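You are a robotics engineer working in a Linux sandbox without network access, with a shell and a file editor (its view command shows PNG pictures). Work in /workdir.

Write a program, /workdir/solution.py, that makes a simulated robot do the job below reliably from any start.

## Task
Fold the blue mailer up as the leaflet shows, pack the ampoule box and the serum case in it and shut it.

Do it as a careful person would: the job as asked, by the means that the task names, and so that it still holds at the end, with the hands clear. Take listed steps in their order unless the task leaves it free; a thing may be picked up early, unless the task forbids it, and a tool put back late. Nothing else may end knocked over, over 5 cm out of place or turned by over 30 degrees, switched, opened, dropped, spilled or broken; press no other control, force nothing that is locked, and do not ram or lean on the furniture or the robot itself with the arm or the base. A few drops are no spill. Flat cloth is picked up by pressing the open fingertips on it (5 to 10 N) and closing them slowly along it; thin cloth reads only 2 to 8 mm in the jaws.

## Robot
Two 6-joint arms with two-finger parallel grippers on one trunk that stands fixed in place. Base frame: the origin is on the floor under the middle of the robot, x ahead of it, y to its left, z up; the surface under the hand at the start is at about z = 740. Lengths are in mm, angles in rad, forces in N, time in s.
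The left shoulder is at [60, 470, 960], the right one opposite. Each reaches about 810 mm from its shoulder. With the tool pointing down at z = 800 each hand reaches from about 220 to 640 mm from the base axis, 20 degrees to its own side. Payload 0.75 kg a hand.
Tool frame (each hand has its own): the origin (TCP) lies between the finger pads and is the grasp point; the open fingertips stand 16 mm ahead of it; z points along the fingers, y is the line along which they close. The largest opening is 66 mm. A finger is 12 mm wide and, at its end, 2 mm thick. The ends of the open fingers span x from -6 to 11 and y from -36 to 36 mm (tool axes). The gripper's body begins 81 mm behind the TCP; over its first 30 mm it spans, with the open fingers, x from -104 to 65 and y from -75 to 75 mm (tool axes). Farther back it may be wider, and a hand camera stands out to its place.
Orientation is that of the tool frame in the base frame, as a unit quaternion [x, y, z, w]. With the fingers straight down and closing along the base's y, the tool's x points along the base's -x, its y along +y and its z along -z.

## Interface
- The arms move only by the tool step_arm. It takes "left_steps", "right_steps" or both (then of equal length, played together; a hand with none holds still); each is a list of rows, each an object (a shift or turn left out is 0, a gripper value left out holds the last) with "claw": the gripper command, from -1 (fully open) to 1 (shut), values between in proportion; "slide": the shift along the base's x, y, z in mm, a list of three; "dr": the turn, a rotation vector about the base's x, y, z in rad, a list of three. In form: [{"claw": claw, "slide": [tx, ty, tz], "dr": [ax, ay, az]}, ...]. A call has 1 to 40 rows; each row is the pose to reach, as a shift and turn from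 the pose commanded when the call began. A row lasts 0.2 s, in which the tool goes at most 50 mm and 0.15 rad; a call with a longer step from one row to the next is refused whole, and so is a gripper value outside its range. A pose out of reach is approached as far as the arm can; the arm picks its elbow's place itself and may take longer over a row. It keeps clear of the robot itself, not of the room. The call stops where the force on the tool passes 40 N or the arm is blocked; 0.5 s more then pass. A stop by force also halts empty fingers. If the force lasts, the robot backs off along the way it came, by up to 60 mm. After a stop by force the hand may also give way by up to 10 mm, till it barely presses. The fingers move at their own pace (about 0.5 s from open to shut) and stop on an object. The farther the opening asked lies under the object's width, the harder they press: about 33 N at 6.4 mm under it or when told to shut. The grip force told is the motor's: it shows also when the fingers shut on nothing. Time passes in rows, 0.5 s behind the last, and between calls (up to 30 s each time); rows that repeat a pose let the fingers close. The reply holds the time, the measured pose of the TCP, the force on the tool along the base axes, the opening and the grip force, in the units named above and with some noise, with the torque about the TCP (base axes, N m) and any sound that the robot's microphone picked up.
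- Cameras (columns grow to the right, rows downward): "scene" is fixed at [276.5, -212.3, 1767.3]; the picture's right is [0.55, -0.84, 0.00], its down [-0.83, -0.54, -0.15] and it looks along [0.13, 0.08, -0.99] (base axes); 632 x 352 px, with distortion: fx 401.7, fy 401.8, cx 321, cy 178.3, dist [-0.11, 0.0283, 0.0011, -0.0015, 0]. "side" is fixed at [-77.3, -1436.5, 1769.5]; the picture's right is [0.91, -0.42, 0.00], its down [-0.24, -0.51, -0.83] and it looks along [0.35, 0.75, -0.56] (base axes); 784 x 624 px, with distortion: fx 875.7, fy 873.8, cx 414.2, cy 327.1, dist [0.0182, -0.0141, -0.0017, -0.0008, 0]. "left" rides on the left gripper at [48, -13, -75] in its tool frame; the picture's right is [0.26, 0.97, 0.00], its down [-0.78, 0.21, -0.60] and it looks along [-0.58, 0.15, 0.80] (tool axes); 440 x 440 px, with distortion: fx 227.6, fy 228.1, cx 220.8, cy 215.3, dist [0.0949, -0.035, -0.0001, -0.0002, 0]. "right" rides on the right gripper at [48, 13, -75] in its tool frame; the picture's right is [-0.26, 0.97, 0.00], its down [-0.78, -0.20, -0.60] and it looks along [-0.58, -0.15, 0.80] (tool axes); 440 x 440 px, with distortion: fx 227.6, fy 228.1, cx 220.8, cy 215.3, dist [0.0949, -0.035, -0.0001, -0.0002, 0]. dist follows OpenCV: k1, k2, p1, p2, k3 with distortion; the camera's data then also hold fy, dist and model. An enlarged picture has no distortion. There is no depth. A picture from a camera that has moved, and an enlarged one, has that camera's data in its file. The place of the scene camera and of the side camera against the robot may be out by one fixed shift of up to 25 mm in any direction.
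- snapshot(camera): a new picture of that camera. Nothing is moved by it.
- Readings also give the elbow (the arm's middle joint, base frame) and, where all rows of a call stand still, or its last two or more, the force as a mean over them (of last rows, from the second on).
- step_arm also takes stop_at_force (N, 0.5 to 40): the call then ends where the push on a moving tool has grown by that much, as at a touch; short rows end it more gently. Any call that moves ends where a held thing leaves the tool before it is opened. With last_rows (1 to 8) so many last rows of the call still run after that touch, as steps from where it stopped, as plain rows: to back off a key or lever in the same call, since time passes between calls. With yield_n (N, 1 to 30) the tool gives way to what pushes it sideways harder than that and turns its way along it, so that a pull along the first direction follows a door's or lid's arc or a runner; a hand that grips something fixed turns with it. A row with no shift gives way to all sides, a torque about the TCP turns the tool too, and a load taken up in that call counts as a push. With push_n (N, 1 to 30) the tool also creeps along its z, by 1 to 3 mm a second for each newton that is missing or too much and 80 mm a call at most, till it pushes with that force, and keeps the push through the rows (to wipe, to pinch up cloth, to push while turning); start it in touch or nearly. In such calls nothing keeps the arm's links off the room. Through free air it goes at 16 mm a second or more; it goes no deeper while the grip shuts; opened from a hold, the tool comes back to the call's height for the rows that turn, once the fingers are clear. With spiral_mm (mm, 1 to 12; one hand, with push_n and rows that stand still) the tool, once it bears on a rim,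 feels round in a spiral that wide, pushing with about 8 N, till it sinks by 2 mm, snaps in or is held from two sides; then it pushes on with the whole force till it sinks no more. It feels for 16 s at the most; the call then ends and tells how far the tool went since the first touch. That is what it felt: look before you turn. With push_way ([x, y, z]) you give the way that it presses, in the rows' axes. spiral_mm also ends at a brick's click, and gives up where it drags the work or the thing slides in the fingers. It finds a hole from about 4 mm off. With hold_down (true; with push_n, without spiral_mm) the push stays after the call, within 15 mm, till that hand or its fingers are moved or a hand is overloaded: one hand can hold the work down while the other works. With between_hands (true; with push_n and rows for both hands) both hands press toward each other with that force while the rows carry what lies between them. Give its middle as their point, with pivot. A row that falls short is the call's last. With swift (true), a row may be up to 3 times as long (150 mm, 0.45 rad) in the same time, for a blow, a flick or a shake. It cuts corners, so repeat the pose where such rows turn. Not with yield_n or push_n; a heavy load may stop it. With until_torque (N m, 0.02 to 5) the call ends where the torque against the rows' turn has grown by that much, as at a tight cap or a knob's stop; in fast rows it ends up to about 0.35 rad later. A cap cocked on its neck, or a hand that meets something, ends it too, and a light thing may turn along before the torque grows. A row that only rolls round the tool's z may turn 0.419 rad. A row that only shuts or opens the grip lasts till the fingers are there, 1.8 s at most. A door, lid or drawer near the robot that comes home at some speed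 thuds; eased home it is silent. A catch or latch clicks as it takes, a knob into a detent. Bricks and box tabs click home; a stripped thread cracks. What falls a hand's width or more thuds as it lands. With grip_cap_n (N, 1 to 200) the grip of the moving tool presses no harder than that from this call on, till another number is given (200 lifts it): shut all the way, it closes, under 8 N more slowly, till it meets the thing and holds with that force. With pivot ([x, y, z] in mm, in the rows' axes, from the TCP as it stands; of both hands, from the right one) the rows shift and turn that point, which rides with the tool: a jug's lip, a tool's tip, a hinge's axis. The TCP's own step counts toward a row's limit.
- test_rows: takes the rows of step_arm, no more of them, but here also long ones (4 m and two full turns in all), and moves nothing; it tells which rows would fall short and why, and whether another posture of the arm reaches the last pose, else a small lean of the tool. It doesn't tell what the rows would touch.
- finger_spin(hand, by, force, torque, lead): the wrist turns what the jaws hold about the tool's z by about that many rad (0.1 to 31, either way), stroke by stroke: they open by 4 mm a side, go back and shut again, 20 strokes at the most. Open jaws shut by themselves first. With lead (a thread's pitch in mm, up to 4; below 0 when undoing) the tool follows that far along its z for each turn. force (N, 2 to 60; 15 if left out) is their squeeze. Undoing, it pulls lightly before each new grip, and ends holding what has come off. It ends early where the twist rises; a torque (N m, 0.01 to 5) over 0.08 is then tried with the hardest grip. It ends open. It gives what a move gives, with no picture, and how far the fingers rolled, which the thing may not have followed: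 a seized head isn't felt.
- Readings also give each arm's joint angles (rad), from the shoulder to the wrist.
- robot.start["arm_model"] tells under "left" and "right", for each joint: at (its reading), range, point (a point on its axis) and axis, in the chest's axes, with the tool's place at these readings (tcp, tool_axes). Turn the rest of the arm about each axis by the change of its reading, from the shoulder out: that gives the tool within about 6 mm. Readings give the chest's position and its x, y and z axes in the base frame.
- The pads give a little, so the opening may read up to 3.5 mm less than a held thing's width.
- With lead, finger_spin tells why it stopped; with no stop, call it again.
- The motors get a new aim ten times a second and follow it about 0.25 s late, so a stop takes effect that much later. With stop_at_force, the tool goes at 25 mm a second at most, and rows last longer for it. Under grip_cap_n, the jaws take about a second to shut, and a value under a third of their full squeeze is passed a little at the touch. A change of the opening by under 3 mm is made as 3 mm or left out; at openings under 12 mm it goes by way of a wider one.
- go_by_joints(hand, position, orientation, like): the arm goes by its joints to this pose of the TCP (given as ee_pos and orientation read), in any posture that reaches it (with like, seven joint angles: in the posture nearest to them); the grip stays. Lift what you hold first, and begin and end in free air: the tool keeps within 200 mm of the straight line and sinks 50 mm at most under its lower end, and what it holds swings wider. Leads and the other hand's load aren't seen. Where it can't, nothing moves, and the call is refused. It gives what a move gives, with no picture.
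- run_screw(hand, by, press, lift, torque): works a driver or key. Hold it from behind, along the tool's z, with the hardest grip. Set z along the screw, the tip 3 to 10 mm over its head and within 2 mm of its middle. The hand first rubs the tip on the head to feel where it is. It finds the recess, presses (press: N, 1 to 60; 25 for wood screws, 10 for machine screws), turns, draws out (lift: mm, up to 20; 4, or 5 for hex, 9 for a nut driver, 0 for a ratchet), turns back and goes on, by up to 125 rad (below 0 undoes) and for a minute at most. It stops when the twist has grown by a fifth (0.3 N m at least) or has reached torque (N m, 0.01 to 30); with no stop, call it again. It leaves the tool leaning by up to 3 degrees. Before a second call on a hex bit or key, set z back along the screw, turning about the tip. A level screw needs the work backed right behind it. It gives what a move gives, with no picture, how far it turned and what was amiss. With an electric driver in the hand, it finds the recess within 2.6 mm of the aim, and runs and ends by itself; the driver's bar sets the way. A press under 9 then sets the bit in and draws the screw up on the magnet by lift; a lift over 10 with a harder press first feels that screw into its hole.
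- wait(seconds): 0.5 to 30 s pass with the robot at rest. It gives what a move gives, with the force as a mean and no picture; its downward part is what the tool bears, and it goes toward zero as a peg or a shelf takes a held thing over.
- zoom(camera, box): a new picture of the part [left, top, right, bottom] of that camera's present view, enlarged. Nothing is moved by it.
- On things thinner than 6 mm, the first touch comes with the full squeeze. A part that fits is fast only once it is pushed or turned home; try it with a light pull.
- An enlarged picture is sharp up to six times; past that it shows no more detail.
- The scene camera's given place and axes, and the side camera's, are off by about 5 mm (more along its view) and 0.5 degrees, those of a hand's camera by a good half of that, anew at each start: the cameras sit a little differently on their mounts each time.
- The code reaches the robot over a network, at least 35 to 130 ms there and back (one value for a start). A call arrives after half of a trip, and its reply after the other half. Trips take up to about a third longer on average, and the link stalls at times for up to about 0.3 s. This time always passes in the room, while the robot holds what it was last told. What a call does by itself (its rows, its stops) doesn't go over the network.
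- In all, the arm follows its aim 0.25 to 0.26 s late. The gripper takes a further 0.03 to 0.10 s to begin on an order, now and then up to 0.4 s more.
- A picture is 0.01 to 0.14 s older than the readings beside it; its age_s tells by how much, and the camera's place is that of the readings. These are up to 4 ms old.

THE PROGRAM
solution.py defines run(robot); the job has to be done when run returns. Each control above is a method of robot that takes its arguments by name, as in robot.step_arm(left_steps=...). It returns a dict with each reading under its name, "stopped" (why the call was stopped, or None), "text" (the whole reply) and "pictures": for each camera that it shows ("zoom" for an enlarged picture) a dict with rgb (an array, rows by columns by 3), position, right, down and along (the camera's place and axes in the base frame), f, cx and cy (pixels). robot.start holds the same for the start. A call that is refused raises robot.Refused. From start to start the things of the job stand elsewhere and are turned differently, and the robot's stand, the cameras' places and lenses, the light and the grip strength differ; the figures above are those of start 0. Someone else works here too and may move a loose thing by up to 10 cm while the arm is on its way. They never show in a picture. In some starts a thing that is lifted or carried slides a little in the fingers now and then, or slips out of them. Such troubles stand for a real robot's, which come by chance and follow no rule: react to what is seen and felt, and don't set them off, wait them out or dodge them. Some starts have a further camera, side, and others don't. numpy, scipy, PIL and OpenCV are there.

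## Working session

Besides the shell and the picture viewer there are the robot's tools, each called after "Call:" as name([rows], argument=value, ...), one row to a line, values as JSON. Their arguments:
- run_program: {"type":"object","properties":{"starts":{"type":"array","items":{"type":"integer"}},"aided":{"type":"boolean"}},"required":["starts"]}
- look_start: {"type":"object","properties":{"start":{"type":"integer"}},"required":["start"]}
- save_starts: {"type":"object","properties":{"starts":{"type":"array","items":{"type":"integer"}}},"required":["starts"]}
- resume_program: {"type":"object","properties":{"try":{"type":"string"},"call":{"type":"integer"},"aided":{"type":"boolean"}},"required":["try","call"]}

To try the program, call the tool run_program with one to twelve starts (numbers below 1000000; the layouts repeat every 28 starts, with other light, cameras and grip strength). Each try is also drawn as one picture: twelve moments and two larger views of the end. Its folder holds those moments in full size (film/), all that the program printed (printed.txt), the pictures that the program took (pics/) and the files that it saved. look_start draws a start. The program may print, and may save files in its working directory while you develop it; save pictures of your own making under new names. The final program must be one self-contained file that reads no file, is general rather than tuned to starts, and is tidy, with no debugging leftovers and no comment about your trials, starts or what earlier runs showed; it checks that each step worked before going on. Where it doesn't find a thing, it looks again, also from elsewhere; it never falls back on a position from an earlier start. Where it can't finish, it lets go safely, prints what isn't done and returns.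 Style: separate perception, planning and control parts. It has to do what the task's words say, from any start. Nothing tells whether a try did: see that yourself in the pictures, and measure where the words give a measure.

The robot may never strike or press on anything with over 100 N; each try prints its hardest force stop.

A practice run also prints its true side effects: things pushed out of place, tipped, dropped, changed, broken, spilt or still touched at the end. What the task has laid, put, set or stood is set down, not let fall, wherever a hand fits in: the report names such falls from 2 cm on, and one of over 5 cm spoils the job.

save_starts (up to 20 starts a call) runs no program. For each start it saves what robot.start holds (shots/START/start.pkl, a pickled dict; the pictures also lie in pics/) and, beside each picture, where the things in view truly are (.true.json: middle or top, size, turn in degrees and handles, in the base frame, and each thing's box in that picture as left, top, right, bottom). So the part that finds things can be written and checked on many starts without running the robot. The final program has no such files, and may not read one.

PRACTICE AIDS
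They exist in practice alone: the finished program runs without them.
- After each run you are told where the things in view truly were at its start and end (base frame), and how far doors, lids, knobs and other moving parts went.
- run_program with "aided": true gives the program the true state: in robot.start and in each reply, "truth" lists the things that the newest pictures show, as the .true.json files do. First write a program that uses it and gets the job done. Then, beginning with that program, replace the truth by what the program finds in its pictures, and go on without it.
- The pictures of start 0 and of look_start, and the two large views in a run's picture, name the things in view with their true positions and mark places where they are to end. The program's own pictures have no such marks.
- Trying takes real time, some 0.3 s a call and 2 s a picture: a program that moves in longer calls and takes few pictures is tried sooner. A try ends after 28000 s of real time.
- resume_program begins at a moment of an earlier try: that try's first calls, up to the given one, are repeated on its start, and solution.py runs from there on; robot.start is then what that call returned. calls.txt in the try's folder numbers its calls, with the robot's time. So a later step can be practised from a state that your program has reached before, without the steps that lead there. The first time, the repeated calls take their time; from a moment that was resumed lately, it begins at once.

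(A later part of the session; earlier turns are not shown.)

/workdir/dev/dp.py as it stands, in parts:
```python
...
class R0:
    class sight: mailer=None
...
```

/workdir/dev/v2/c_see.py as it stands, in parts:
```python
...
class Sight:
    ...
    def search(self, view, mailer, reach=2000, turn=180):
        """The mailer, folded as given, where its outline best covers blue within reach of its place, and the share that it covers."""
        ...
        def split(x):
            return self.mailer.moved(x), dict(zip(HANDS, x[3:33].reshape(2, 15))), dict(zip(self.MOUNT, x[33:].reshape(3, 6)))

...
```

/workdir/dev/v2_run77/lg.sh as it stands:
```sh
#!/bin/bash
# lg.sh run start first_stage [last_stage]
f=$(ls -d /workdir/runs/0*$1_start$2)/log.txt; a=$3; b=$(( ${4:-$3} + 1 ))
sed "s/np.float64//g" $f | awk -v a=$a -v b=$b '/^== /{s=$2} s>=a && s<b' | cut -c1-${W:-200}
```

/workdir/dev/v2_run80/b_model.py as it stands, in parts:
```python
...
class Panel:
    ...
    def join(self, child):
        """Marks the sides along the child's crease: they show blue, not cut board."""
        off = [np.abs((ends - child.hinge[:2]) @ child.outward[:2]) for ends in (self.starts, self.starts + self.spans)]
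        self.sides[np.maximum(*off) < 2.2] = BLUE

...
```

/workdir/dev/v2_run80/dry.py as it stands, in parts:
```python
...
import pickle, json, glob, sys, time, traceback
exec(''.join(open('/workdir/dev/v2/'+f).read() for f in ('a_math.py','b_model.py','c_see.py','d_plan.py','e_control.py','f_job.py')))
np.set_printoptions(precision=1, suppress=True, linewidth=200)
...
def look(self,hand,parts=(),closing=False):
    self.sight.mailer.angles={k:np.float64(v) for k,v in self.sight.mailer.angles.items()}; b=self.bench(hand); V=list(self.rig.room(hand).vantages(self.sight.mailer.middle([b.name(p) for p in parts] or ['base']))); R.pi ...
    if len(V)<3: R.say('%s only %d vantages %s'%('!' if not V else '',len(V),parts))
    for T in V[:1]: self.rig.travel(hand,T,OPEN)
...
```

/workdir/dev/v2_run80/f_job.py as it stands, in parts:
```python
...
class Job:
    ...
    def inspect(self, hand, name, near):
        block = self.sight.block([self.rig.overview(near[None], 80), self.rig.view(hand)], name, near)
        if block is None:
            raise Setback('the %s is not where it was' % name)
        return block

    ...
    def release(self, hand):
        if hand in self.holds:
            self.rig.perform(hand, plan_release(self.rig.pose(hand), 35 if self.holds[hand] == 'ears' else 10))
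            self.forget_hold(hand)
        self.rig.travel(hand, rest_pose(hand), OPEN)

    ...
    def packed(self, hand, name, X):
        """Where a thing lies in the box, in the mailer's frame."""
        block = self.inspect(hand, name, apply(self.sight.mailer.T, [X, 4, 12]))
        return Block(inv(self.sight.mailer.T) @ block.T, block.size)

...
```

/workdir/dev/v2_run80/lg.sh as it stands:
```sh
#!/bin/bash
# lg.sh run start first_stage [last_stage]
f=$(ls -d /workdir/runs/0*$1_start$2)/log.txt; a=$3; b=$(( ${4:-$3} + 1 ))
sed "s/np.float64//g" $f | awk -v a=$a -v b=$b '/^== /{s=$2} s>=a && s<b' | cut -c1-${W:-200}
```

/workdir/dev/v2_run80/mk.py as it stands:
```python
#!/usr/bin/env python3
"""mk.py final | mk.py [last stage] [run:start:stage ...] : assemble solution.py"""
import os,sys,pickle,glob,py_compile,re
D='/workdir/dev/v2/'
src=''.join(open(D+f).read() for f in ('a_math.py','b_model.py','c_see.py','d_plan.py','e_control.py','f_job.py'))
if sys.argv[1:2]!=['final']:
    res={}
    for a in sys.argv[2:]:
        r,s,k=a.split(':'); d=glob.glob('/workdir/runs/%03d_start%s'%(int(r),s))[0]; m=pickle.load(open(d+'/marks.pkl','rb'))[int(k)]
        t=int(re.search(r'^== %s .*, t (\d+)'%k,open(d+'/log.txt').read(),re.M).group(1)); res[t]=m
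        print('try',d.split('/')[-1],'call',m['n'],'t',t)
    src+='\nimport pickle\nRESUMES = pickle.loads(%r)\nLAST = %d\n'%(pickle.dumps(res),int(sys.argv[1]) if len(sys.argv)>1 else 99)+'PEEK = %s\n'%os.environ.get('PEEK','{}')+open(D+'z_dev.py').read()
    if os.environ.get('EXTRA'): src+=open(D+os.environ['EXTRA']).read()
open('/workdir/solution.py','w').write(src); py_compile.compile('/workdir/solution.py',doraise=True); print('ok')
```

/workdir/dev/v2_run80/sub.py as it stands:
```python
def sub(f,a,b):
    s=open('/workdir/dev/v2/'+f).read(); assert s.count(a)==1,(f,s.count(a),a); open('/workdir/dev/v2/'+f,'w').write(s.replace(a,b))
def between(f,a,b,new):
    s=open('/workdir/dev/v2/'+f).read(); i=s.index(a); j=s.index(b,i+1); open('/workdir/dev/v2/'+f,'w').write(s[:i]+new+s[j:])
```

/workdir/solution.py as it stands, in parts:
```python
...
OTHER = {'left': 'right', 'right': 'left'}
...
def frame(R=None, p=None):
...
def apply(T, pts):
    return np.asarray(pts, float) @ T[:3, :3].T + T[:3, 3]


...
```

```bash
cd /workdir/dev/v2; W=210 ./lg.sh 80 26 7 | cut -c1-210 | sed -n 8,60p; grep -n "def plan_roll_side" -A36 d_plan.py
```

```text
 326 > left cinch 
 338 look r v2 sh 0.94 0.96~0.3 0.88~0.2 0.95~0.4 0.93~0.7 at 379 -52 -88 front=87/? back=85/? RW=12/? RO=39/? RI=22/?
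 338 > right bend_wing ((-22.179798391530735),)
 350 look r v3 sh 0.95 0.97~0.4 0.95~0.2 0.92~0.3 0.94~0.8 at 380 -52 -88 front=86/? back=85/? RW=-3/? RO=38/? RI=22/?
 350 > left trims from opening 25.9
 354 look r v2 sh 0.96 0.95~0.4 0.95~0.2 0.95~0.4 0.92~0.7 at 380 -52 -88 front=89/? back=87/? RW=-2/? RO=37/? RI=22/?
 354 > right rolls
 354 > right roll_side 
 368 look r v2 sh 0.96 0.97~0.4 0.95~0.2 0.92~0.4 0.92~0.7 at 381 -50 -88 front=89/? back=88/? RW=-2/? RO=49/? RI=108/?
 368 > right rolls
 368 > right roll_side 
   STOPPED call 372 stopped in row 5 (right hand): the force on the tool passed its limit at 40 N (the readings are from after the [-1.0, 3.6, 2.3] [3.6, 4.2, 5.9] ['roll', 'g', 'work', 'perform']
 372 WITHDRAW stopped in row 5 (right hand): the force on the tool passed its limit at 40 N (the reading
 382 look r v2 sh 0.94 0.95~0.4 0.92~0.3 0.93~0.4 0.87~0.6 at 384 -54 -87 front=69/? back=63/? RW=-2/? RO=48/? RI=102/?
 386 look r v2 sh 0.92 at 383 -56 -87
 387 > right holds floor middle
 394 look l v2 sh 0.93 0.93~0.7 0.97~0.4 at 384 -55 -87 front=69/? back=62/?
 394 > left cinch 
 406 look r v2 sh 0.96 0.97~0.3 0.96~0.2 0.90~0.4 0.91~0.5 at 383 -54 -87 front=88/? back=83/? RW=-2/? RO=37/? RI=104/?
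 406 > left trims from opening 27.4
 410 look r v2 sh 0.93 0.96~0.5 0.96~0.2 0.75~0.7 0.92~0.8 at 384 -55 -87 front=87/? back=88/? RW=-2/? RO=33/? RI=107/?
 410 > right rolls
 410 > right roll_side 
   STOPPED call 414 stopped in row 5 (right hand): the force on the tool passed its limit at 40 N (the readings are from after the [-2.2, 2.2, 2.9] [2.3, 2.1, 8.7] ['roll', 'g', 'work', 'perform']
 414 WITHDRAW stopped in row 5 (right hand): the force on the tool passed its limit at 40 N (the reading
 424 look r v2 sh 0.94 0.95~0.7 0.91~0.3 0.91~0.4 0.90~1.4 at 389 -52 -85 front=69/? back=61/? RW=-1/? RO=44/? RI=107/?
 428 look r v2 sh 0.91 at 388 -54 -85
 429 > right holds floor middle
 436 look l v2 sh 0.94 0.95~0.8 0.96~0.4 at 390 -51 -85 front=69/? back=61/?
 436 > left cinch 
 447 look r v2 sh 0.96 0.97~0.5 0.96~0.2 0.89~0.4 0.92~0.9 at 390 -51 -86 front=87/? back=83/? RW=-2/? RO=36/? RI=104/?
 447 > left trims from opening 27.4
 450 look r v2 sh 0.93 0.95~0.5 0.96~0.2 0.79~0.5 0.92~0.8 at 390 -51 -86 front=87/? back=87/? RW=-2/? RO=33/? RI=106/?
 450 > right rolls
 450 > right roll_side 
   STOPPED call 454 stopped in row 7 (right hand): the force on the tool passed its limit at 40 N (the readings are from after the [-2.4, 2.1, 4.2] [0.0, 4.1, 2.8] ['roll', 'g', 'work', 'perform']
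 454 WITHDRAW stopped in row 7 (right hand): the force on the tool passed its limit at 40 N (the reading
 464 look r v2 sh 0.92 0.95~0.4 0.83~0.3 0.88~0.3 0.86~0.6 at 388 -58 -84 front=69/? back=62/? RW=-3/? RO=47/? RI=61/?
 468 look r v2 sh 0.92 at 387 -59 -84
 469 > right holds floor middle
 476 look l v2 sh 0.92 0.95~0.7 0.96~0.4 at 389 -58 -84 front=69/? back=63/?
 476 > left cinch 
 487 look r v2 sh 0.94 0.96~0.3 0.93~0.2 0.90~0.4 0.91~0.5 at 388 -57 -84 front=86/? back=85/? RW=-2/? RO=34/? RI=64/?
 487 > left trims from opening 27.4
 491 look r v2 sh 0.94 0.96~0.4 0.94~0.2 0.89~0.4 0.92~0.8 at 388 -57 -84 front=87/? back=88/? RW=-2/? RO=28/? RI=63/?
 491 > right rolls
 491 > right roll_side 
   call 498 heard: click, click
 505 look r v2 sh 0.96 0.95~0.5 0.96~0.2 0.94~0.3 0.88~0.9 at 389 -55 -84 front=88/? back=90/? RW=-2/? RO=90/? RI=180/?
 505 > right seat (0,)
 513 look r v2 sh 0.96 0.96~0.5 0.96~0.2 0.93~0.3 0.92~0.8 at 390 -55 -84 front=88/? back=90/? RW=-1/? RO=89/? RI=180/?
426:def plan_roll_side(bench):
427-    """Rolls a side flap over the ears and down into the box, and ends with its two walls between the fingers.
428-
429-    A finger behind the inner wall rolls it; a flap that is curled already is stood up by a finger behind its outer wall."""
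430-    def turn(outer, tilt):
431-        return pointing(np.interp(outer, [30, 70], [170, 180]), tilt, 90, np.interp(outer, [30, 70], [4, 14]))
432-
433-    def behind(outer, inner, opening=OPEN, off=2.5):
434-        overhang = 21 * math.tan(rad(max(0, 109 - outer - inner)))
435-        tip = under_flap(bench, outer, inner, np.interp(inner, [90, 140], [39, 45]), off + overhang)
436-        return bench.pose(turn(outer, np.interp(inner, [100, 140], [8, 0])), tip, -opening / 2)
437-
438-    def forked(outer):
439-        tip = bench.on('outer', [np.interp(outer, [50, 90], [151, 146]), 0, -1], {'outer': outer})
440-        return bench.pose(turn(outer, np.interp(outer, [65, 90], [19, 10])), tip, 28)
441-
442-    first, closing = np.array([bench.angle('outer'), bench.angle('top') + bench.angle('inner')]), [60, 54, 49, 44, 40]
443-    if first[1] < 75:
444-        keys = [first + ((90, 95) - first) * share for share in (0, 0.25, 0.5, 0.75, 1)] + [(90, 120), (90, 140)]
445-        path, near = [behind(*key) for key in dense(keys, 3)], [shifted(behind(*first, off=25), UP * 25), behind(*first, off=12)]
446-        opening, down = OPEN, [behind(90, 140, opening) for opening in closing]
447-    else:
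448-        path = [forked(outer) for outer in np.linspace(first[0], 90, 12)]
449-        near = [shifted(path[0], bench.vec([8, 0, up])) for up in (60, 25)]
450-        path, opening, closing = [shifted(path[0], bench.vec([6, 0, 2]))] + path, 56, [56, 52, 48, 44, 40]
451-        down = [blend(path[-1], behind(90, 140, 40), share) for share in np.linspace(0.2, 1, 5)]
452-    squeeze = plan_squeeze(bench)[1]
453-    return [Stroke(shifted(near[0], bench.vec([15, -5, 35])), opening), Stroke(near, pace=15, settle=True), Stroke(path, pace=15),
454-            Stroke(down + squeeze.poses, closing + squeeze.opening, push=squeeze.push)]
455-
456-
457-def plan_squeeze(bench):
458-    """Eases the grip on a rolled flap and squeezes its two walls together, with the inner fingertip low on the inner one."""
459-    openings = [36, 32, 28, 24, 20, 16, 12, 8, 4, 0, 0, 0]
460-    poses = [astride(bench, np.interp(opening, [20, 36], [21, 28]), opening, np.interp(opening, [20, 36], [-6, 0])) for opening in openings]
461-    return [Stroke(astride(bench, 30, 42), 42, pace=10, dwell=3), Stroke(poses, openings, push=-UP * 2)]
462-
```

```bash
cd /workdir/runs; head -3 080_start26/strokes.txt | cut -c1-200; for a in "26 36[89]|37[012]" "26 41[1-4]" "26 45[1-4]" "44 40[7-9]|410" "44 44[89]|45[01]" "27 419|42[0-2]"; do set -- $a; echo "-- $1"; grep -E "^ *($2) " 080_start$1/strokes.txt | cut -c1-200; done
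```

```text
55 l square/press 0 tcp [-131.9   -8.6   25.9] off [-2.6 -1.9 -6.3] F [-5.1 -4.3  1.6] op 0.0 other 3
56 l square/press 1 tcp [-128.1   -7.2   21.4] off [ 9.   6.  18.8] F [ 7.4  6.4 17.2] op 0.0 other 4
58 r square/press 0 tcp [135.4 -11.9  33.4] off [ 1.4 -0.2  0.2] F [-1.2  2.7  3.8] op 0.0 other 20
-- 26
370 r roll/work 0 tcp [120.5  -4.3  91.3] off [ 0.7 -0.1 -0.8] F [-0.7  2.2  3. ] op 55.9 other 19
371 r roll/work 1 tcp [70.2 -5.6 82.9] off [-0.7  1.8  9.2] F [ 11.2 -10.5  15.4] op 56.2 other 18
372 r roll/work 2 tcp [69.8 -0.  80.7] off [0. 0. 0.] F [-4.   3.8  5.9] op 45.5 other 4
-- 26
412 r roll/work 0 tcp [130.   -3.   78.9] off [ 0.3 -2.  -1.2] F [-2.   1.9  3.4] op 56.2 other 19
413 r roll/work 1 tcp [80.8 -1.1 78.2] off [9.9 6.3 4.5] F [ 18.7 -12.1  13.2] op 57.7 other 19
414 r roll/work 2 tcp [81.5  3.6 75.3] off [0. 0. 0.] F [-2.   2.4  8.7] op 40.7 other 4
-- 26
452 r roll/work 0 tcp [129.4  -2.2  79.9] off [-0.1 -1.1 -0.6] F [-0.3  2.2  4.1] op 55.9 other 21
453 r roll/work 1 tcp [68.8 -0.7 85.2] off [-2.1  6.7 11.5] F [ 8.9 -6.5 13.5] op 57.4 other 19
454 r roll/work 2 tcp [61.3 -1.5 81.4] off [0. 0. 0.] F [-4.1  0.3  2.8] op 61.8 other 5
-- 44
408 r roll/work 0 tcp [119.3  -7.4  91.8] off [-0.1 -3.1 -0.8] F [-1.9  1.6  3.7] op 56.0 other 21
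409 r roll/work 1 tcp [68.6 -2.8 82.9] off [-2.3  4.6  9.2] F [ 6.7 -4.4 11.7] op 56.0 other 22
410 r roll/work 2 tcp [70.5  1.7 79.2] off [0. 0. 0.] F [-4.2  2.5  6.4] op 42.3 other 4
-- 44
449 r roll/work 0 tcp [125.2  -3.   85.1] off [-0.4 -0.5 -0.9] F [-0.8  2.   4.1] op 56.0 other 20
450 r roll/work 1 tcp [68.6 -1.  83.3] off [-2.3  6.4  9.6] F [ 6.9 -6.1 11.3] op 57.7 other 19
451 r roll/work 2 tcp [65.6  0.3 80. ] off [0. 0. 0.] F [-3.3  2.   7.1] op 54.3 other 2
-- 27
422 l square/press 0 tcp [-112.4   22.1  113.2] off [0. 0. 0.] F [4.8 5.  1.7] op 0.0 other 3
```

```bash
cd /workdir/runs; python3 - <<'EOF'
import glob,re
for d in sorted(glob.glob('0[78][0-9]_start*')):
    if int(d[:3]) not in (73,77,80): continue
    try: L=open(d+'/log.txt').read().split('\n')
    except: continue
    out=[]
    for i,l in enumerate(L):
        m=re.search(r'> (right|left) roll_side',l)
        if not m: continue
        h=m.group(1)[0].upper()
        prev=[x for x in L[:i] if ' look ' in x and h+'I=' in x][-1]
        f=lambda x,k: re.search(k+r'=(-?\d+)',x).group(1)
        res=''
        for x in L[i+1:]:
            if 'STOPPED' in x: res+='STOP '
            if 'click' in x: res+='c '
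            if ' look ' in x and h+'I=' in x: res+='%s/%s'%(f(x,h+'O'),f(x,h+'I')); break
        out.append('%s[f%s b%s %s/%s -> %s]'%(h,f(prev,'front'),f(prev,'back'),f(prev,h+'O'),f(prev,h+'I'),res))
    print(d,' '.join(out))
EOF
```

```text
073_start28 R[f88 b86 36/21 -> c 89/180] L[f88 b87 46/46 -> c 89/180]
073_start29 R[f87 b85 34/22 -> c 89/180] L[f87 b87 46/47 -> c 90/180]
073_start30 R[f88 b86 35/21 -> c 89/180] L[f88 b87 51/41 -> c 90/180]
073_start31 R[f89 b86 42/22 -> c 89/180] L[f87 b87 45/46 -> c 90/180]
073_start32 R[f84 b88 35/22 -> c 89/180] L[f88 b87 47/44 -> c 89/180]
073_start33 R[f86 b88 39/15 -> c 90/180] L[f88 b86 47/45 -> c 89/180]
073_start34 R[f85 b88 37/22 -> STOP c STOP STOP STOP STOP 90/180] L[f88 b87 46/41 -> c 90/180]
073_start35 R[f88 b87 37/24 -> c 90/180] L[f87 b87 46/48 -> c 89/180]
073_start38 R[f87 b85 40/16 -> c 89/180] L[f88 b86 47/46 -> c 88/180]
073_start39 R[f87 b87 34/24 -> 90/180] L[f88 b87 46/47 -> 48/118] L[f87 b87 48/118 -> 49/111] L[f88 b87 49/111 -> 47/118] L[f88 b87 47/118 -> 48/110] L[f88 b87 48/110 -> 48/112] L[f88 b87 48/112 -> 48/113] L[f88 b87 48/113 -> 49/111] L[f88 b88 49/111 -> 50/110] L[f88 b87 50/110 -> 50/119] L[f88 b88 48/116 -> 49/96] L[f88 b88 49/96 -> 49/111] L[f88 b88 49/111 -> 49/110] L[f88 b88 49/110 -> 49/110] L[f88 b88 49/110 -> 50/109] L[f88 b88 50/109 -> 50/110] L[f88 b88 50/110 -> 50/110] L[f88 b88 50/110 -> 50/109] L[f88 b88 49/110 -> STOP 44/110] L[f88 b88 44/110 -> 46/109] L[f88 b88 46/109 -> 45/109]
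073_start40 R[f86 b88 40/22 -> c 89/181] L[f88 b87 46/46 -> 90/180]
073_start41 R[f88 b87 37/25 -> STOP c STOP STOP STOP STOP STOP 89/180] L[f88 b86 46/46 -> 90/180]
077_start14 R[f89 b85 34/20 -> c 90/180] L[f87 b87 45/47 -> c 90/180]
077_start15 R[f88 b85 39/20 -> c 90/180] L[f88 b87 46/46 -> c 90/180]
077_start16 R[f86 b90 38/26 -> c 89/180] L[f87 b88 46/47 -> c 89/180]
077_start17 
077_start18 R[f86 b88 33/24 -> 48/105] R[f87 b88 48/105 -> c 89/180] L[f87 b87 45/45 -> c 90/180]
077_start19 R[f85 b86 40/25 -> c 89/180] L[f88 b87 46/47 -> 50/109] L[f88 b87 50/109 -> c 90/180]
077_start20 R[f88 b89 34/24 -> c 89/180] L[f87 b88 46/46 -> c 90/180]
077_start21 R[f86 b86 37/25 -> c 89/180] L[f88 b87 49/42 -> c 90/180]
077_start22 R[f88 b86 41/19 -> c 89/180] L[f88 b87 46/47 -> c 90/180]
077_start23 R[f86 b88 30/37 -> c 90/180] L[f87 b87 46/47 -> c 90/180]
077_start24 R[f86 b89 35/23 -> c 89/180] L[f88 b87 47/47 -> 51/121] L[f88 b88 51/121 -> c 90/180]
077_start25 R[f88 b86 29/35 -> c 90/180] L[f87 b87 45/47 -> c 90/180]
080_start26 R[f89 b87 37/22 -> 49/108] R[f89 b88 49/108 -> STOP 48/102] R[f87 b88 33/107 -> STOP 44/107] R[f87 b87 33/106 -> STOP 47/61] R[f87 b88 28/63 -> c 90/180] L[f88 b87 48/46 -> c 89/180]
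080_start27 R[f89 b90 40/15 -> c 89/180] L[f88 b87 46/46 -> c 89/180]
080_start44 R[f87 b88 21/45 -> 49/89] R[f88 b88 49/89 -> STOP 47/90] R[f87 b88 40/92 -> STOP 44/73] R[f85 b86 20/81 -> 46/71] R[f86 b89 46/71 -> 90/180] L[f87 b88 45/47 -> 50/118] L[f88 b88 50/118 -> c 89/180]
080_start45 R[f88 b85 39/21 -> c 90/180] L[f87 b87 47/46 -> c 90/180]
080_start47 R[f88 b86 39/19 -> c 90/180] L[f87 b87 45/45 -> c 90/180]
080_start53 R[f85 b89 37/23 -> c 89/180] L[f88 b88 47/44 -> 52/96] L[f88 b87 52/96 -> c 89/180]
080_start60 R[f86 b87 38/21 -> c 89/180] L[f88 b87 48/46 -> c 90/180]
080_start62 R[f86 b90 35/21 -> c 89/180] L[f88 b87 46/46 -> c 89/180]
080_start64 R[f88 b87 35/18 -> c 90/180] L[f88 b87 51/41 -> c 90/180]
080_start65 R[f86 b90 34/23 -> c 90/180] L[f87 b88 47/46 -> c 90/180]
080_start67 R[f85 b87 36/20 -> c 89/180] L[f88 b87 46/47 -> c 89/180]
080_start69 R[f88 b88 38/23 -> c 90/180] L[f88 b87 46/46 -> c 90/180]
```

```bash
cd /workdir/dev/v2; ls /workdir/runs/080_start26/pics | wc -l; python3 show.py 80:26 354 368 410; grep -n "def walls_ready" -A8 d_plan.py; grep -n "def under_flap" -A10 d_plan.py;  grep -n "def astride" -A8 d_plan.py; grep -n "def plan_unhand_side" -A10 d_plan.py; sed -n 40,72p z_dev.py | cut -c1-200
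```

```text
454
383:def walls_ready(bench, leeway):
384-    """A side flap rolls only between walls that lean out a very little: else it lands on their ears, or on their top edges."""
385-    return abs(bench.angle('front') - 86.8) < 2.3 + leeway and abs(bench.angle('back') - 87.3) < 2.3 + leeway
386-
387-
388-def rolled(bench):
389-    return bench.angle('outer') > 84 and bench.angle('top') + bench.angle('inner') > 165
390-
391-
402:def under_flap(bench, outer, inner, along, off):
403-    """A point behind a side flap's inner wall; inner is the sum of its two upper creases."""
404-    return bench.on('inner', [161.1 + along, 0, 1.5 - off], {'outer': outer, 'top': inner / 2, 'inner': inner / 2})
405-
406-
407-def plan_raise_side(bench):
408-    """Wedges a finger deep under a side flap and raises the outer wall; then the finger goes up the flap and bends it inward."""
409-    def at(X, Z, tilt=52):
410-        return bench.pose(pointing(178, tilt, 90, np.interp(Z, [15, 60], [0, 8])), [X, -15, Z], 33)
411-
412-    low = np.clip(bench.lift('inner', 221.6, 0) / 2, 3.5, 7)
421:def astride(bench, height, opening=9.0, tilt=0.0):
422-    """The pose with one finger down the outside of an upright side wall, and the other one in the box."""
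423-    return bench.pose(pointing(180, tilt, 90, 14), [96, 0, height], max(opening, 9) / 2)
424-
425-
426-def plan_roll_side(bench):
427-    """Rolls a side flap over the ears and down into the box, and ends with its two walls between the fingers.
428-
429-    A finger behind the inner wall rolls it; a flap that is curled already is stood up by a finger behind its outer wall."""
476:def plan_unhand_side(bench, opening):
477-    return [Stroke(astride(bench, 26, opening - 20), opening, pace=30, dwell=3),
478-            Stroke([astride(bench, 115, opening - 20), shifted(astride(bench, 115), bench.vec([130, -20, 0]))], pace=20)]
479-
480-
481-def plan_seat(bench, attempt):
482-    """Presses a rolled wall's top strip down over the inner wall: first in the middle, then harder over each tab."""
483-    along, force = ((0, 20), (-24, 24), (24, 24), (0, 27))[attempt % 4]
484-
485-    def at(Z, X=86.5, Y=along):
486-        return bench.pose(pointing(180, 0, 90, 14), [X, Y, Z])
Sight.follow = follow
_look = Job.look
def look(self, hand, parts=(), *a, **k):
    FRESH.clear()
    try: _look(self, hand, parts, *a, **k)
    finally:
        names = [self.bench(hand).name(p) for p in parts]; fit, n, cpu = self.sight.last
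        print(' %d look %s v%d sh %.2f%s' % (SPY.n, hand[0], n, fit.share(), ''.join(' %.2f~%.1f' % (fit.share(carried_by([k])), fit.error[k]) for k in names)), told(self, names))
Job.look = look
def wrap_log(cls, name, text):
    f = getattr(cls, name)
    def g(self, *a, **k):
        print(' %d' % SPY.n, text(self, *a)); return f(self, *a, **k)
    setattr(cls, name, g)
wrap_log(Job, 'work', lambda s, h, p, o, *a: '> %s %s %s' % (h, p.__name__[5:], a or ''))
wrap_log(Job, 'trim', lambda s, h: '> %s trims from opening %.1f' % (h, s.rig.opening(h)))
wrap_log(Job, 'roll', lambda s, h: '> %s rolls' % h)
wrap_log(Job, 'press', lambda s, h, hold, T: '> %s holds %s' % (h, hold))
wrap_log(Job, 'withdraw', lambda s: 'WITHDRAW ' + getattr(s, 'trouble', '')[:90])
_unmoved = Job.make_sure_unmoved
def unmoved(self):
    try: _unmoved(self)
    finally:
        if self.sight.last[0].share() < 0.72: print(' %d glance sh %.2f' % (SPY.n, self.sight.last[0].share()))
Job.make_sure_unmoved = unmoved
_check = Job.check_load
def check_load(self, hand):
    FRESH.clear(); T = self.rig.pose(hand)
    try: _check(self, hand)
    finally:
        load = self.rig.load[hand]; t = min((TRUTH[n] for n in GOODS if n in TRUTH), key=lambda t: np.linalg.norm(T[:3, 3] - t['centre'])) if TRUTH else None
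        print(' %d grip %.1f' % (SPY.n, self.rig.opening(hand)), 'held', load and (load.T[:3, 3], '%.0f' % deg(math.acos(min(1, (T @ load.T)[2, 2])))), t and ('true', apply(inv(T), t['centre']), t['ti
Job.check_load = check_load
```

View /workdir/tmp/a.png

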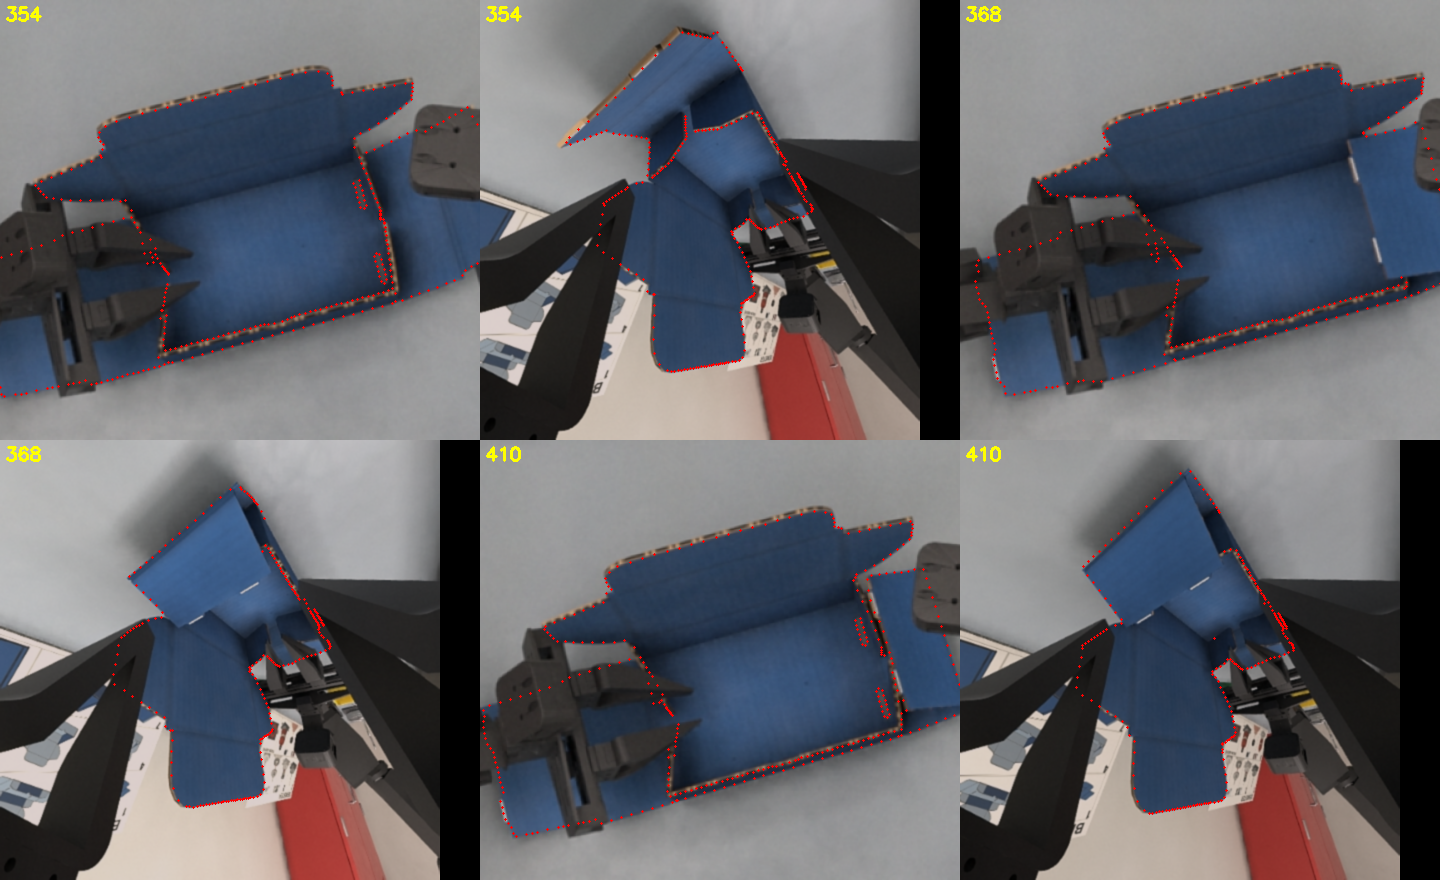

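```bash
cd /workdir/dev/v2 && cat > /tmp/e.py <<'EOF'
from sub import *
sub('f_job.py','''        """Where a thing lies in the box, in the mailer's frame."""
        block = self.inspect(hand, name, apply(self.sight.mailer.T, [X, 4, 12]))
''','''        """Where a thing lies in the box, in the mailer's frame; if this hand doesn't see it, the other one looks."""
        try:
            block = self.inspect(hand, name, apply(self.sight.mailer.T, [X, 4, 12]))
        except Setback:
            self.release(hand)
            self.look(OTHER[hand])
            block = self.inspect(OTHER[hand], name, apply(self.sight.mailer.T, [X, 4, 12]))
''')
EOF
PYTHONPATH=. python3 /tmp/e.py; python3 dry.py 3 | tail -2; ./mk.py final; wc /workdir/solution.py; grep -n "#" /workdir/solution.py | cut -c1-150; grep -n "print(\|open(\|import \|truth\|'side'" /workdir/solution.py; python3 -m pyflakes /workdir/solution.py 2>&1 | head; sed -n 1,30p /workdir/solution.py; rm -rf ../v2_run81; cp -r ../v2 ../v2_run81
```

```text
The mailer is folded, packed and shut.
  calls 397 rows 4356 pics 102 cpu 13
ok
  2125  13012 105483 /workdir/solution.py
16:# ====================================================================== geometry
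118:# ====================================================================== models
353:# ====================================================================== perception
805:# ====================================================================== planning
1007:# Where a hand holds the mailer down: the point, the ways in which the fingers may stand (azimuths, tilts, roll, lean), opening, force.
1438:# ====================================================================== control
1591:# ====================================================================== the job
1632:    # ------------------------------------------------------------------ looking
1714:    # ------------------------------------------------------------------ attempts
1749:    # ------------------------------------------------------------------ holding and moving the mailer
1831:    # ------------------------------------------------------------------ folding
2004:    # ------------------------------------------------------------------ the things to pack
6:import contextlib
7:import itertools
8:import math
10:import cv2
11:import numpy as np
12:from scipy.optimize import minimize
13:from scipy.spatial import cKDTree
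14:from scipy.spatial.transform import Rotation as Rot
2119:            print('Stopped while %s: %s.' % (name, trouble))
2120:            print('Not done: %s.' % '; '.join(name for name, _ in stages[number:]))
2123:        print('The mailer is folded, packed and shut.')
python3.13: No module named pyflakes
"""Folds the blue mailer, packs the ampoule box and the serum case in it and shuts it.

Parts: geometry, models of the arms and things, perception, planning, control, and the job itself.
Lengths are in mm and forces in N; crease angles, tilts and headings are in degrees, joint angles in rad.
"""
import contextlib
import itertools
import math

import cv2
import numpy as np
from scipy.optimize import minimize
from scipy.spatial import cKDTree
from scipy.spatial.transform import Rotation as Rot

# ====================================================================== geometry

HANDS = ('left', 'right')
SIDE = {'left': 1.0, 'right': -1.0}
OTHER = {'left': 'right', 'right': 'left'}
EX, EY, UP = np.eye(3)
rad, deg = math.radians, math.degrees


def unit(v):
    v = np.asarray(v, float)
    return v / np.linalg.norm(v)


def spin(vector):
```

```bash
cd /workdir/dev/v2 && python3 - <<'EOF'
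import ast
t=ast.parse(open('/workdir/solution.py').read())
for n in ast.walk(t):
    if isinstance(n,(ast.FunctionDef,ast.ClassDef)) and ast.get_docstring(n): print(n.name+':',ast.get_docstring(n).replace('\n',' ')[:200])
EOF
```

```text
axes: Tool rotation with the fingers along z, closing as nearly as possible along y.
dense: Rows of numbers with n steps from each given row to the next.
Kinematics: Closed-form model of one arm: yaw, two pitches and a spherical wrist.
Panel: One stiff panel of the blank, in the flat blank's frame: X to the right, Y towards the lid, Z up.
carried_by: The panels that move when the given creases bend.
Mailer: Where the mailer lies (T) and how far each panel's crease is folded (0 is flat).
Block: A thing to pack: the pose of its middle, and its length, width and height as it lies.
Camera: One picture with its lens and the place that the robot tells for it.
table_colour: The bare table's colour in one camera's pictures of the flat blank.
View: A picture, balanced so that the table is grey, and prepared for finding blue borders and the things to pack.
TableMap: A picture as seen from straight above, on a level plane.
fit_borders: Parameters x with state(x) = (mailer, camera poses) that lay the model's borders on the pictures' borders.  Returns x, its standard errors, and for each view and panel the counts of border points in p
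climb: A local maximum of value(x), found by ever smaller steps along each axis.
Silhouettes: Judges where a block lies by how well its outline covers what looks like the thing in each picture.
crease_ways: The ways in which a crease may stand. Those of a side flap bend together, and it stays upright only with its tabs home.
closing_ways: The ways in which the lid may stand once it has been pushed over; a tuck that is inside leans on the front wall.
Sight: What is known from the pictures: the mailer, and the errors of the arms and of the cameras' mounts.  An arm's errors are an offset and a gain for each joint's reading, and a shift of its shoulder.
Fit: A fitted mailer, with the standard errors and, for each panel, the counts of borders in view and of those that fit.
shell: Points on the sides and ends of a tapered block between two rectangles (x0, x1, y0, y1, z).
posture: The joint angles for a pose; the wrist is always bent the same way, so that it never passes through its straight line.
off_fixtures: How far points are from the robot's stand, the leaflet, and the things at the table's left end.
ease: How freely the arm takes the poses: 1 where it is clear of the fixtures, its full stretch, its limits and a straight wrist.
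pointing: Tool rotation: the fingers tilt from straight down towards the azimuth and close across it (roll 0, 180) or along it (90).
lookouts: Hands and poses from which to look over the table.
Room: What a hand keeps clear of on its way: the table with what stands on and round it, the mailer and the other hand.
survey_postures: Postures, as unlike each other as may be, in which the hand's camera looks at the flat blank.
Stroke: Poses for a hand to pass, with the opening of the fingers and the force that they are to exert (one, or one for each pose).  With a pace, the poses are corners of a path that is taken in steps of that
Bench: The mailer as one hand works on it: plans are written for the right side and mirrored for the left hand.
hold_pose: The pose for a hold, and its ease there and after the move 'then'.
slide_moves: Moves that take the mailer to a place, keeping it as far from the leaflet as its start and its goal allow.
sliding_holds: The holds under which a hand can slide the mailer as it is now folded, the best first.
plan_slide: For each hand the hold and its pose, and the moves that slide the mailer to a place; a hand alone only shifts it.
plan_pry: Breaks a flat flap's crease: one finger nicks the edge off the table, then gets under it and lifts it.
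plan_back: Folds the back wall, with one finger under the lid's wing.
plan_front: Folds the front wall, with one finger behind it.
plan_ear: Pokes an ear in from the side and on against its wall, with shut fingers.
ear_edge: The point of an ear's top edge on which a cinching finger lies.
across: The pose and the opening with which the fingers lie on two such points.
plan_cinch: Lays the fingers on the top edges of one side's ears and closes them: that stands both walls upright and holds the mailer.
walls_ready: A side flap rolls only between walls that lean out a very little: else it lands on their ears, or on their top edges.
plan_trim: Moves the cinching fingers, and with them the ears under them, so as to set both walls as a side flap needs them.
under_flap: A point behind a side flap's inner wall; inner is the sum of its two upper creases.
plan_raise_side: Wedges a finger deep under a side flap and raises the outer wall; then the finger goes up the flap and bends it inward.
astride: The pose with one finger down the outside of an upright side wall, and the other one in the box.
plan_roll_side: Rolls a side flap over the ears and down into the box, and ends with its two walls between the fingers.  A finger behind the inner wall rolls it; a flap that is curled already is stood up by a finger 
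plan_squeeze: Eases the grip on a rolled flap and squeezes its two walls together, with the inner fingertip low on the inner one.
plan_straddle: Comes down on a rolled flap with a finger on either side of it.
plan_latch: Presses a squeezed flap down with a light grip: the outer finger slides, and the inner one drags the tabs into their slots.
plan_seat: Presses a rolled wall's top strip down over the inner wall: first in the middle, then harder over each tab.
plan_pinch_fold: Pinches a flap and turns it about its crease; at(angle, off) is the pose for that, drawn off the flap by so much.
plan_bend_wing: Bends a wing with fingers that come from above; they lean away from the tuck where that is bent already.
plan_wing: Sweeps a wing in and squeezes it flat against the lid, so that it springs back to a right angle.
plan_shut: Two plans: one finger pushes the lid while the other keeps the tuck bent, until that is inside; then the lid is pushed home.
grasp_pose: Fingers across a block's width; way tells which of its ends the hand faces, and how far the hand leans along it.
placing_pose: The tool's pose that sets a load on a place, as level as the allowed leans of the hand let it.
in_the_way: Whether a block lies where the flat blank and the hands beside it have to go.
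leaves_room: Whether a block, given in the mailer's frame, lies in the box and clear of the lid's flaps.
plan_shove: Pushes a block in the box away from the hand's side until its near face is at end, with the back of the shut fingers.
Setback: Something went wrong that a new attempt may put right.
Rig: Both arms and the cameras. Poses and joint angles are true ones: the errors that the pictures have shown are allowed for.  aim holds the joint readings wanted, and cmd the pose commanded, which leads 
Job: The steps of the job. Each is looked at when it is done, and done again where it has not worked.
links: The elbow's place, the wrist's place and the tool's pose.
torques: Joint torques (N m) that make the fingertips exert the force.
margin: How far the nearest joint limit is.
join: Marks the sides along the child's crease: they show blue, not cut board.
meet: The rays that may meet the panel: their numbers, the multiple of their length at which they do, and what they meet.
cast: What each ray from the eye meets first (BLUE, CUT or CLEAR), and at what multiple of its length.
facing: The same block, with its frame turned the way that is nearer to the other's.
pixels: Where points, given in the camera's frame, lie in the picture.
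box_round: The part of the picture (left, top, right, bottom) that holds the points.
borders: The model's visible borders of blue: panel numbers, points on the flat blank, pixels, and normals out of the blue.
match: How far along each normal the blue ends, whether such an end is seen, and whether the point is in plain view.
paints: For each thing to pack, the pixels that have its own colour: green or orange.
evidence: For each pixel: 1 if it looks like the thing, -1 if it looks like something else, 0 if the robot hides it.
cells: The cells that the points hide from the eye.
cover: The areas inside the outline that speak for and against the block.
tool: Where the tool truly is.
eye: Where the camera truly stood.
search: The mailer, folded as given, where its outline best covers blue within reach of its place, and the share that it covers.
calibrate: Fits the flat blank's place and the errors of arms and mounts; tells whether all the views agree with them.
refine: Fits the mailer's place (within slack) and its creases (give: how far each may be off).
score: Border points that are seen where the model has them, less those that are missed.
settle: Fits the mailer from a guess; each doubt lists the ways in which some creases may stand, and the best is taken.
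doubt_misfits: Doubts the creases whose panels are not seen where the fit has them.
regain: Seeks the mailer anew: it may have been pushed or turned, and its walls and lid may have sprung back.
follow: As settle; where the mailer isn't as guessed, it is sought in the view that whole_table gives.
spot: The place on the table with most of the thing's colour, or None.
block: The thing as it lies near a place, flat or on its long side, or None.
slid: How a load sits in the fingers now, told from the print on its top in two pictures of that hand; None if they don't match.
shortfall: By what share of its margin a joint path comes too near to something; near its ends it may be as near as they are.
route: A joint path from one posture to another: straight if that is free, else by a wider way.
vantages: Poses from which the hand's camera sees a point well, the best first; low ones show heights better.
on: Where a point of the flat blank gets to when some creases have the given angles.
lift: How far a point of the flat blank has risen.
pose: The tool's pose with a fingertip, which stands that far along the tool's y, at the given point.
span: The point on the tuck, and the opening and the place on the lid for the other finger.
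pushing: The rear finger is on the lid; the front one rises and goes ahead, so that it misses the front wall's edge.
rows: For each posture: the readings aimed at, the way in which each joint drags, the pose to command and the opening.
play: Plays rows of equal number for one hand or both, in as many calls as that takes.
after_stop: The number of rows done, where the stop was only for a flap that got away from the fingers.
settle: In free air, takes what is left of the joints' error into their bias.
travel: Goes to a pose by a free way.
approach: Makes sure that a plan is within reach, and goes to its start.
anchor: Goes to the rest pose by the joints, after which the commanded pose is known exactly.
overview: The scene camera's picture, enlarged round the points.
survey: Finds the flat blank, and measures the errors of the arms and cameras by looking at it from many sides.
look: Measures the mailer with the scene camera and a free hand's; the named creases may stand anywhere.
make_sure_unmoved: Checks with the scene camera alone that the mailer lies where it did.
find: Looks for a thing to pack from one place after another.
guarded: After a setback, takes the hands away, so that the attempt can be made again.
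withdraw: Sets down what is carried, lets go and takes both hands to their rest poses.
forget_hold: Ears that are let go spring back, and so do the walls, unless the other side is rolled.
square: Slides the mailer to its place under both hands, if it is farther from there than given; after a setback, less is allowed.
hold: Has one hand hold the mailer in the given way, unless it already does.
fold: While the other hand holds the mailer, the hand acts on the named creases until a look shows that they are done.
latch: Squeezes a rolled flap and presses it down, if its two walls have come between the fingers.
seat: Presses a rolled flap down from above; while its tabs haven't clicked, it is squeezed anew every other time.
roll_side: Works on a raised side flap until it is rolled and pressed down, and both its tabs have been heard to click.
fold_wing: Folds a wing to a right angle; one that goes past the limit would come down on the goods, and is bent back.
pick: Grips a thing and lifts it a little; gives the hand that holds it.
check_load: Makes sure that the hand still holds its load, and measures how that has slid in the fingers.
over: The tool's pose with its load at that height over a place; in the box the hand has to lean away from the lid.
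carry: Brings the load over a place, from the robot's side.
make_room: Sets aside what lies where the blank and the hands have to go, and slides the blank within reach of both hands.
packed: Where a thing lies in the box, in the mailer's frame; if this hand doesn't see it, the other one looks.
marks: The top as seen from straight above, without its shading.
```

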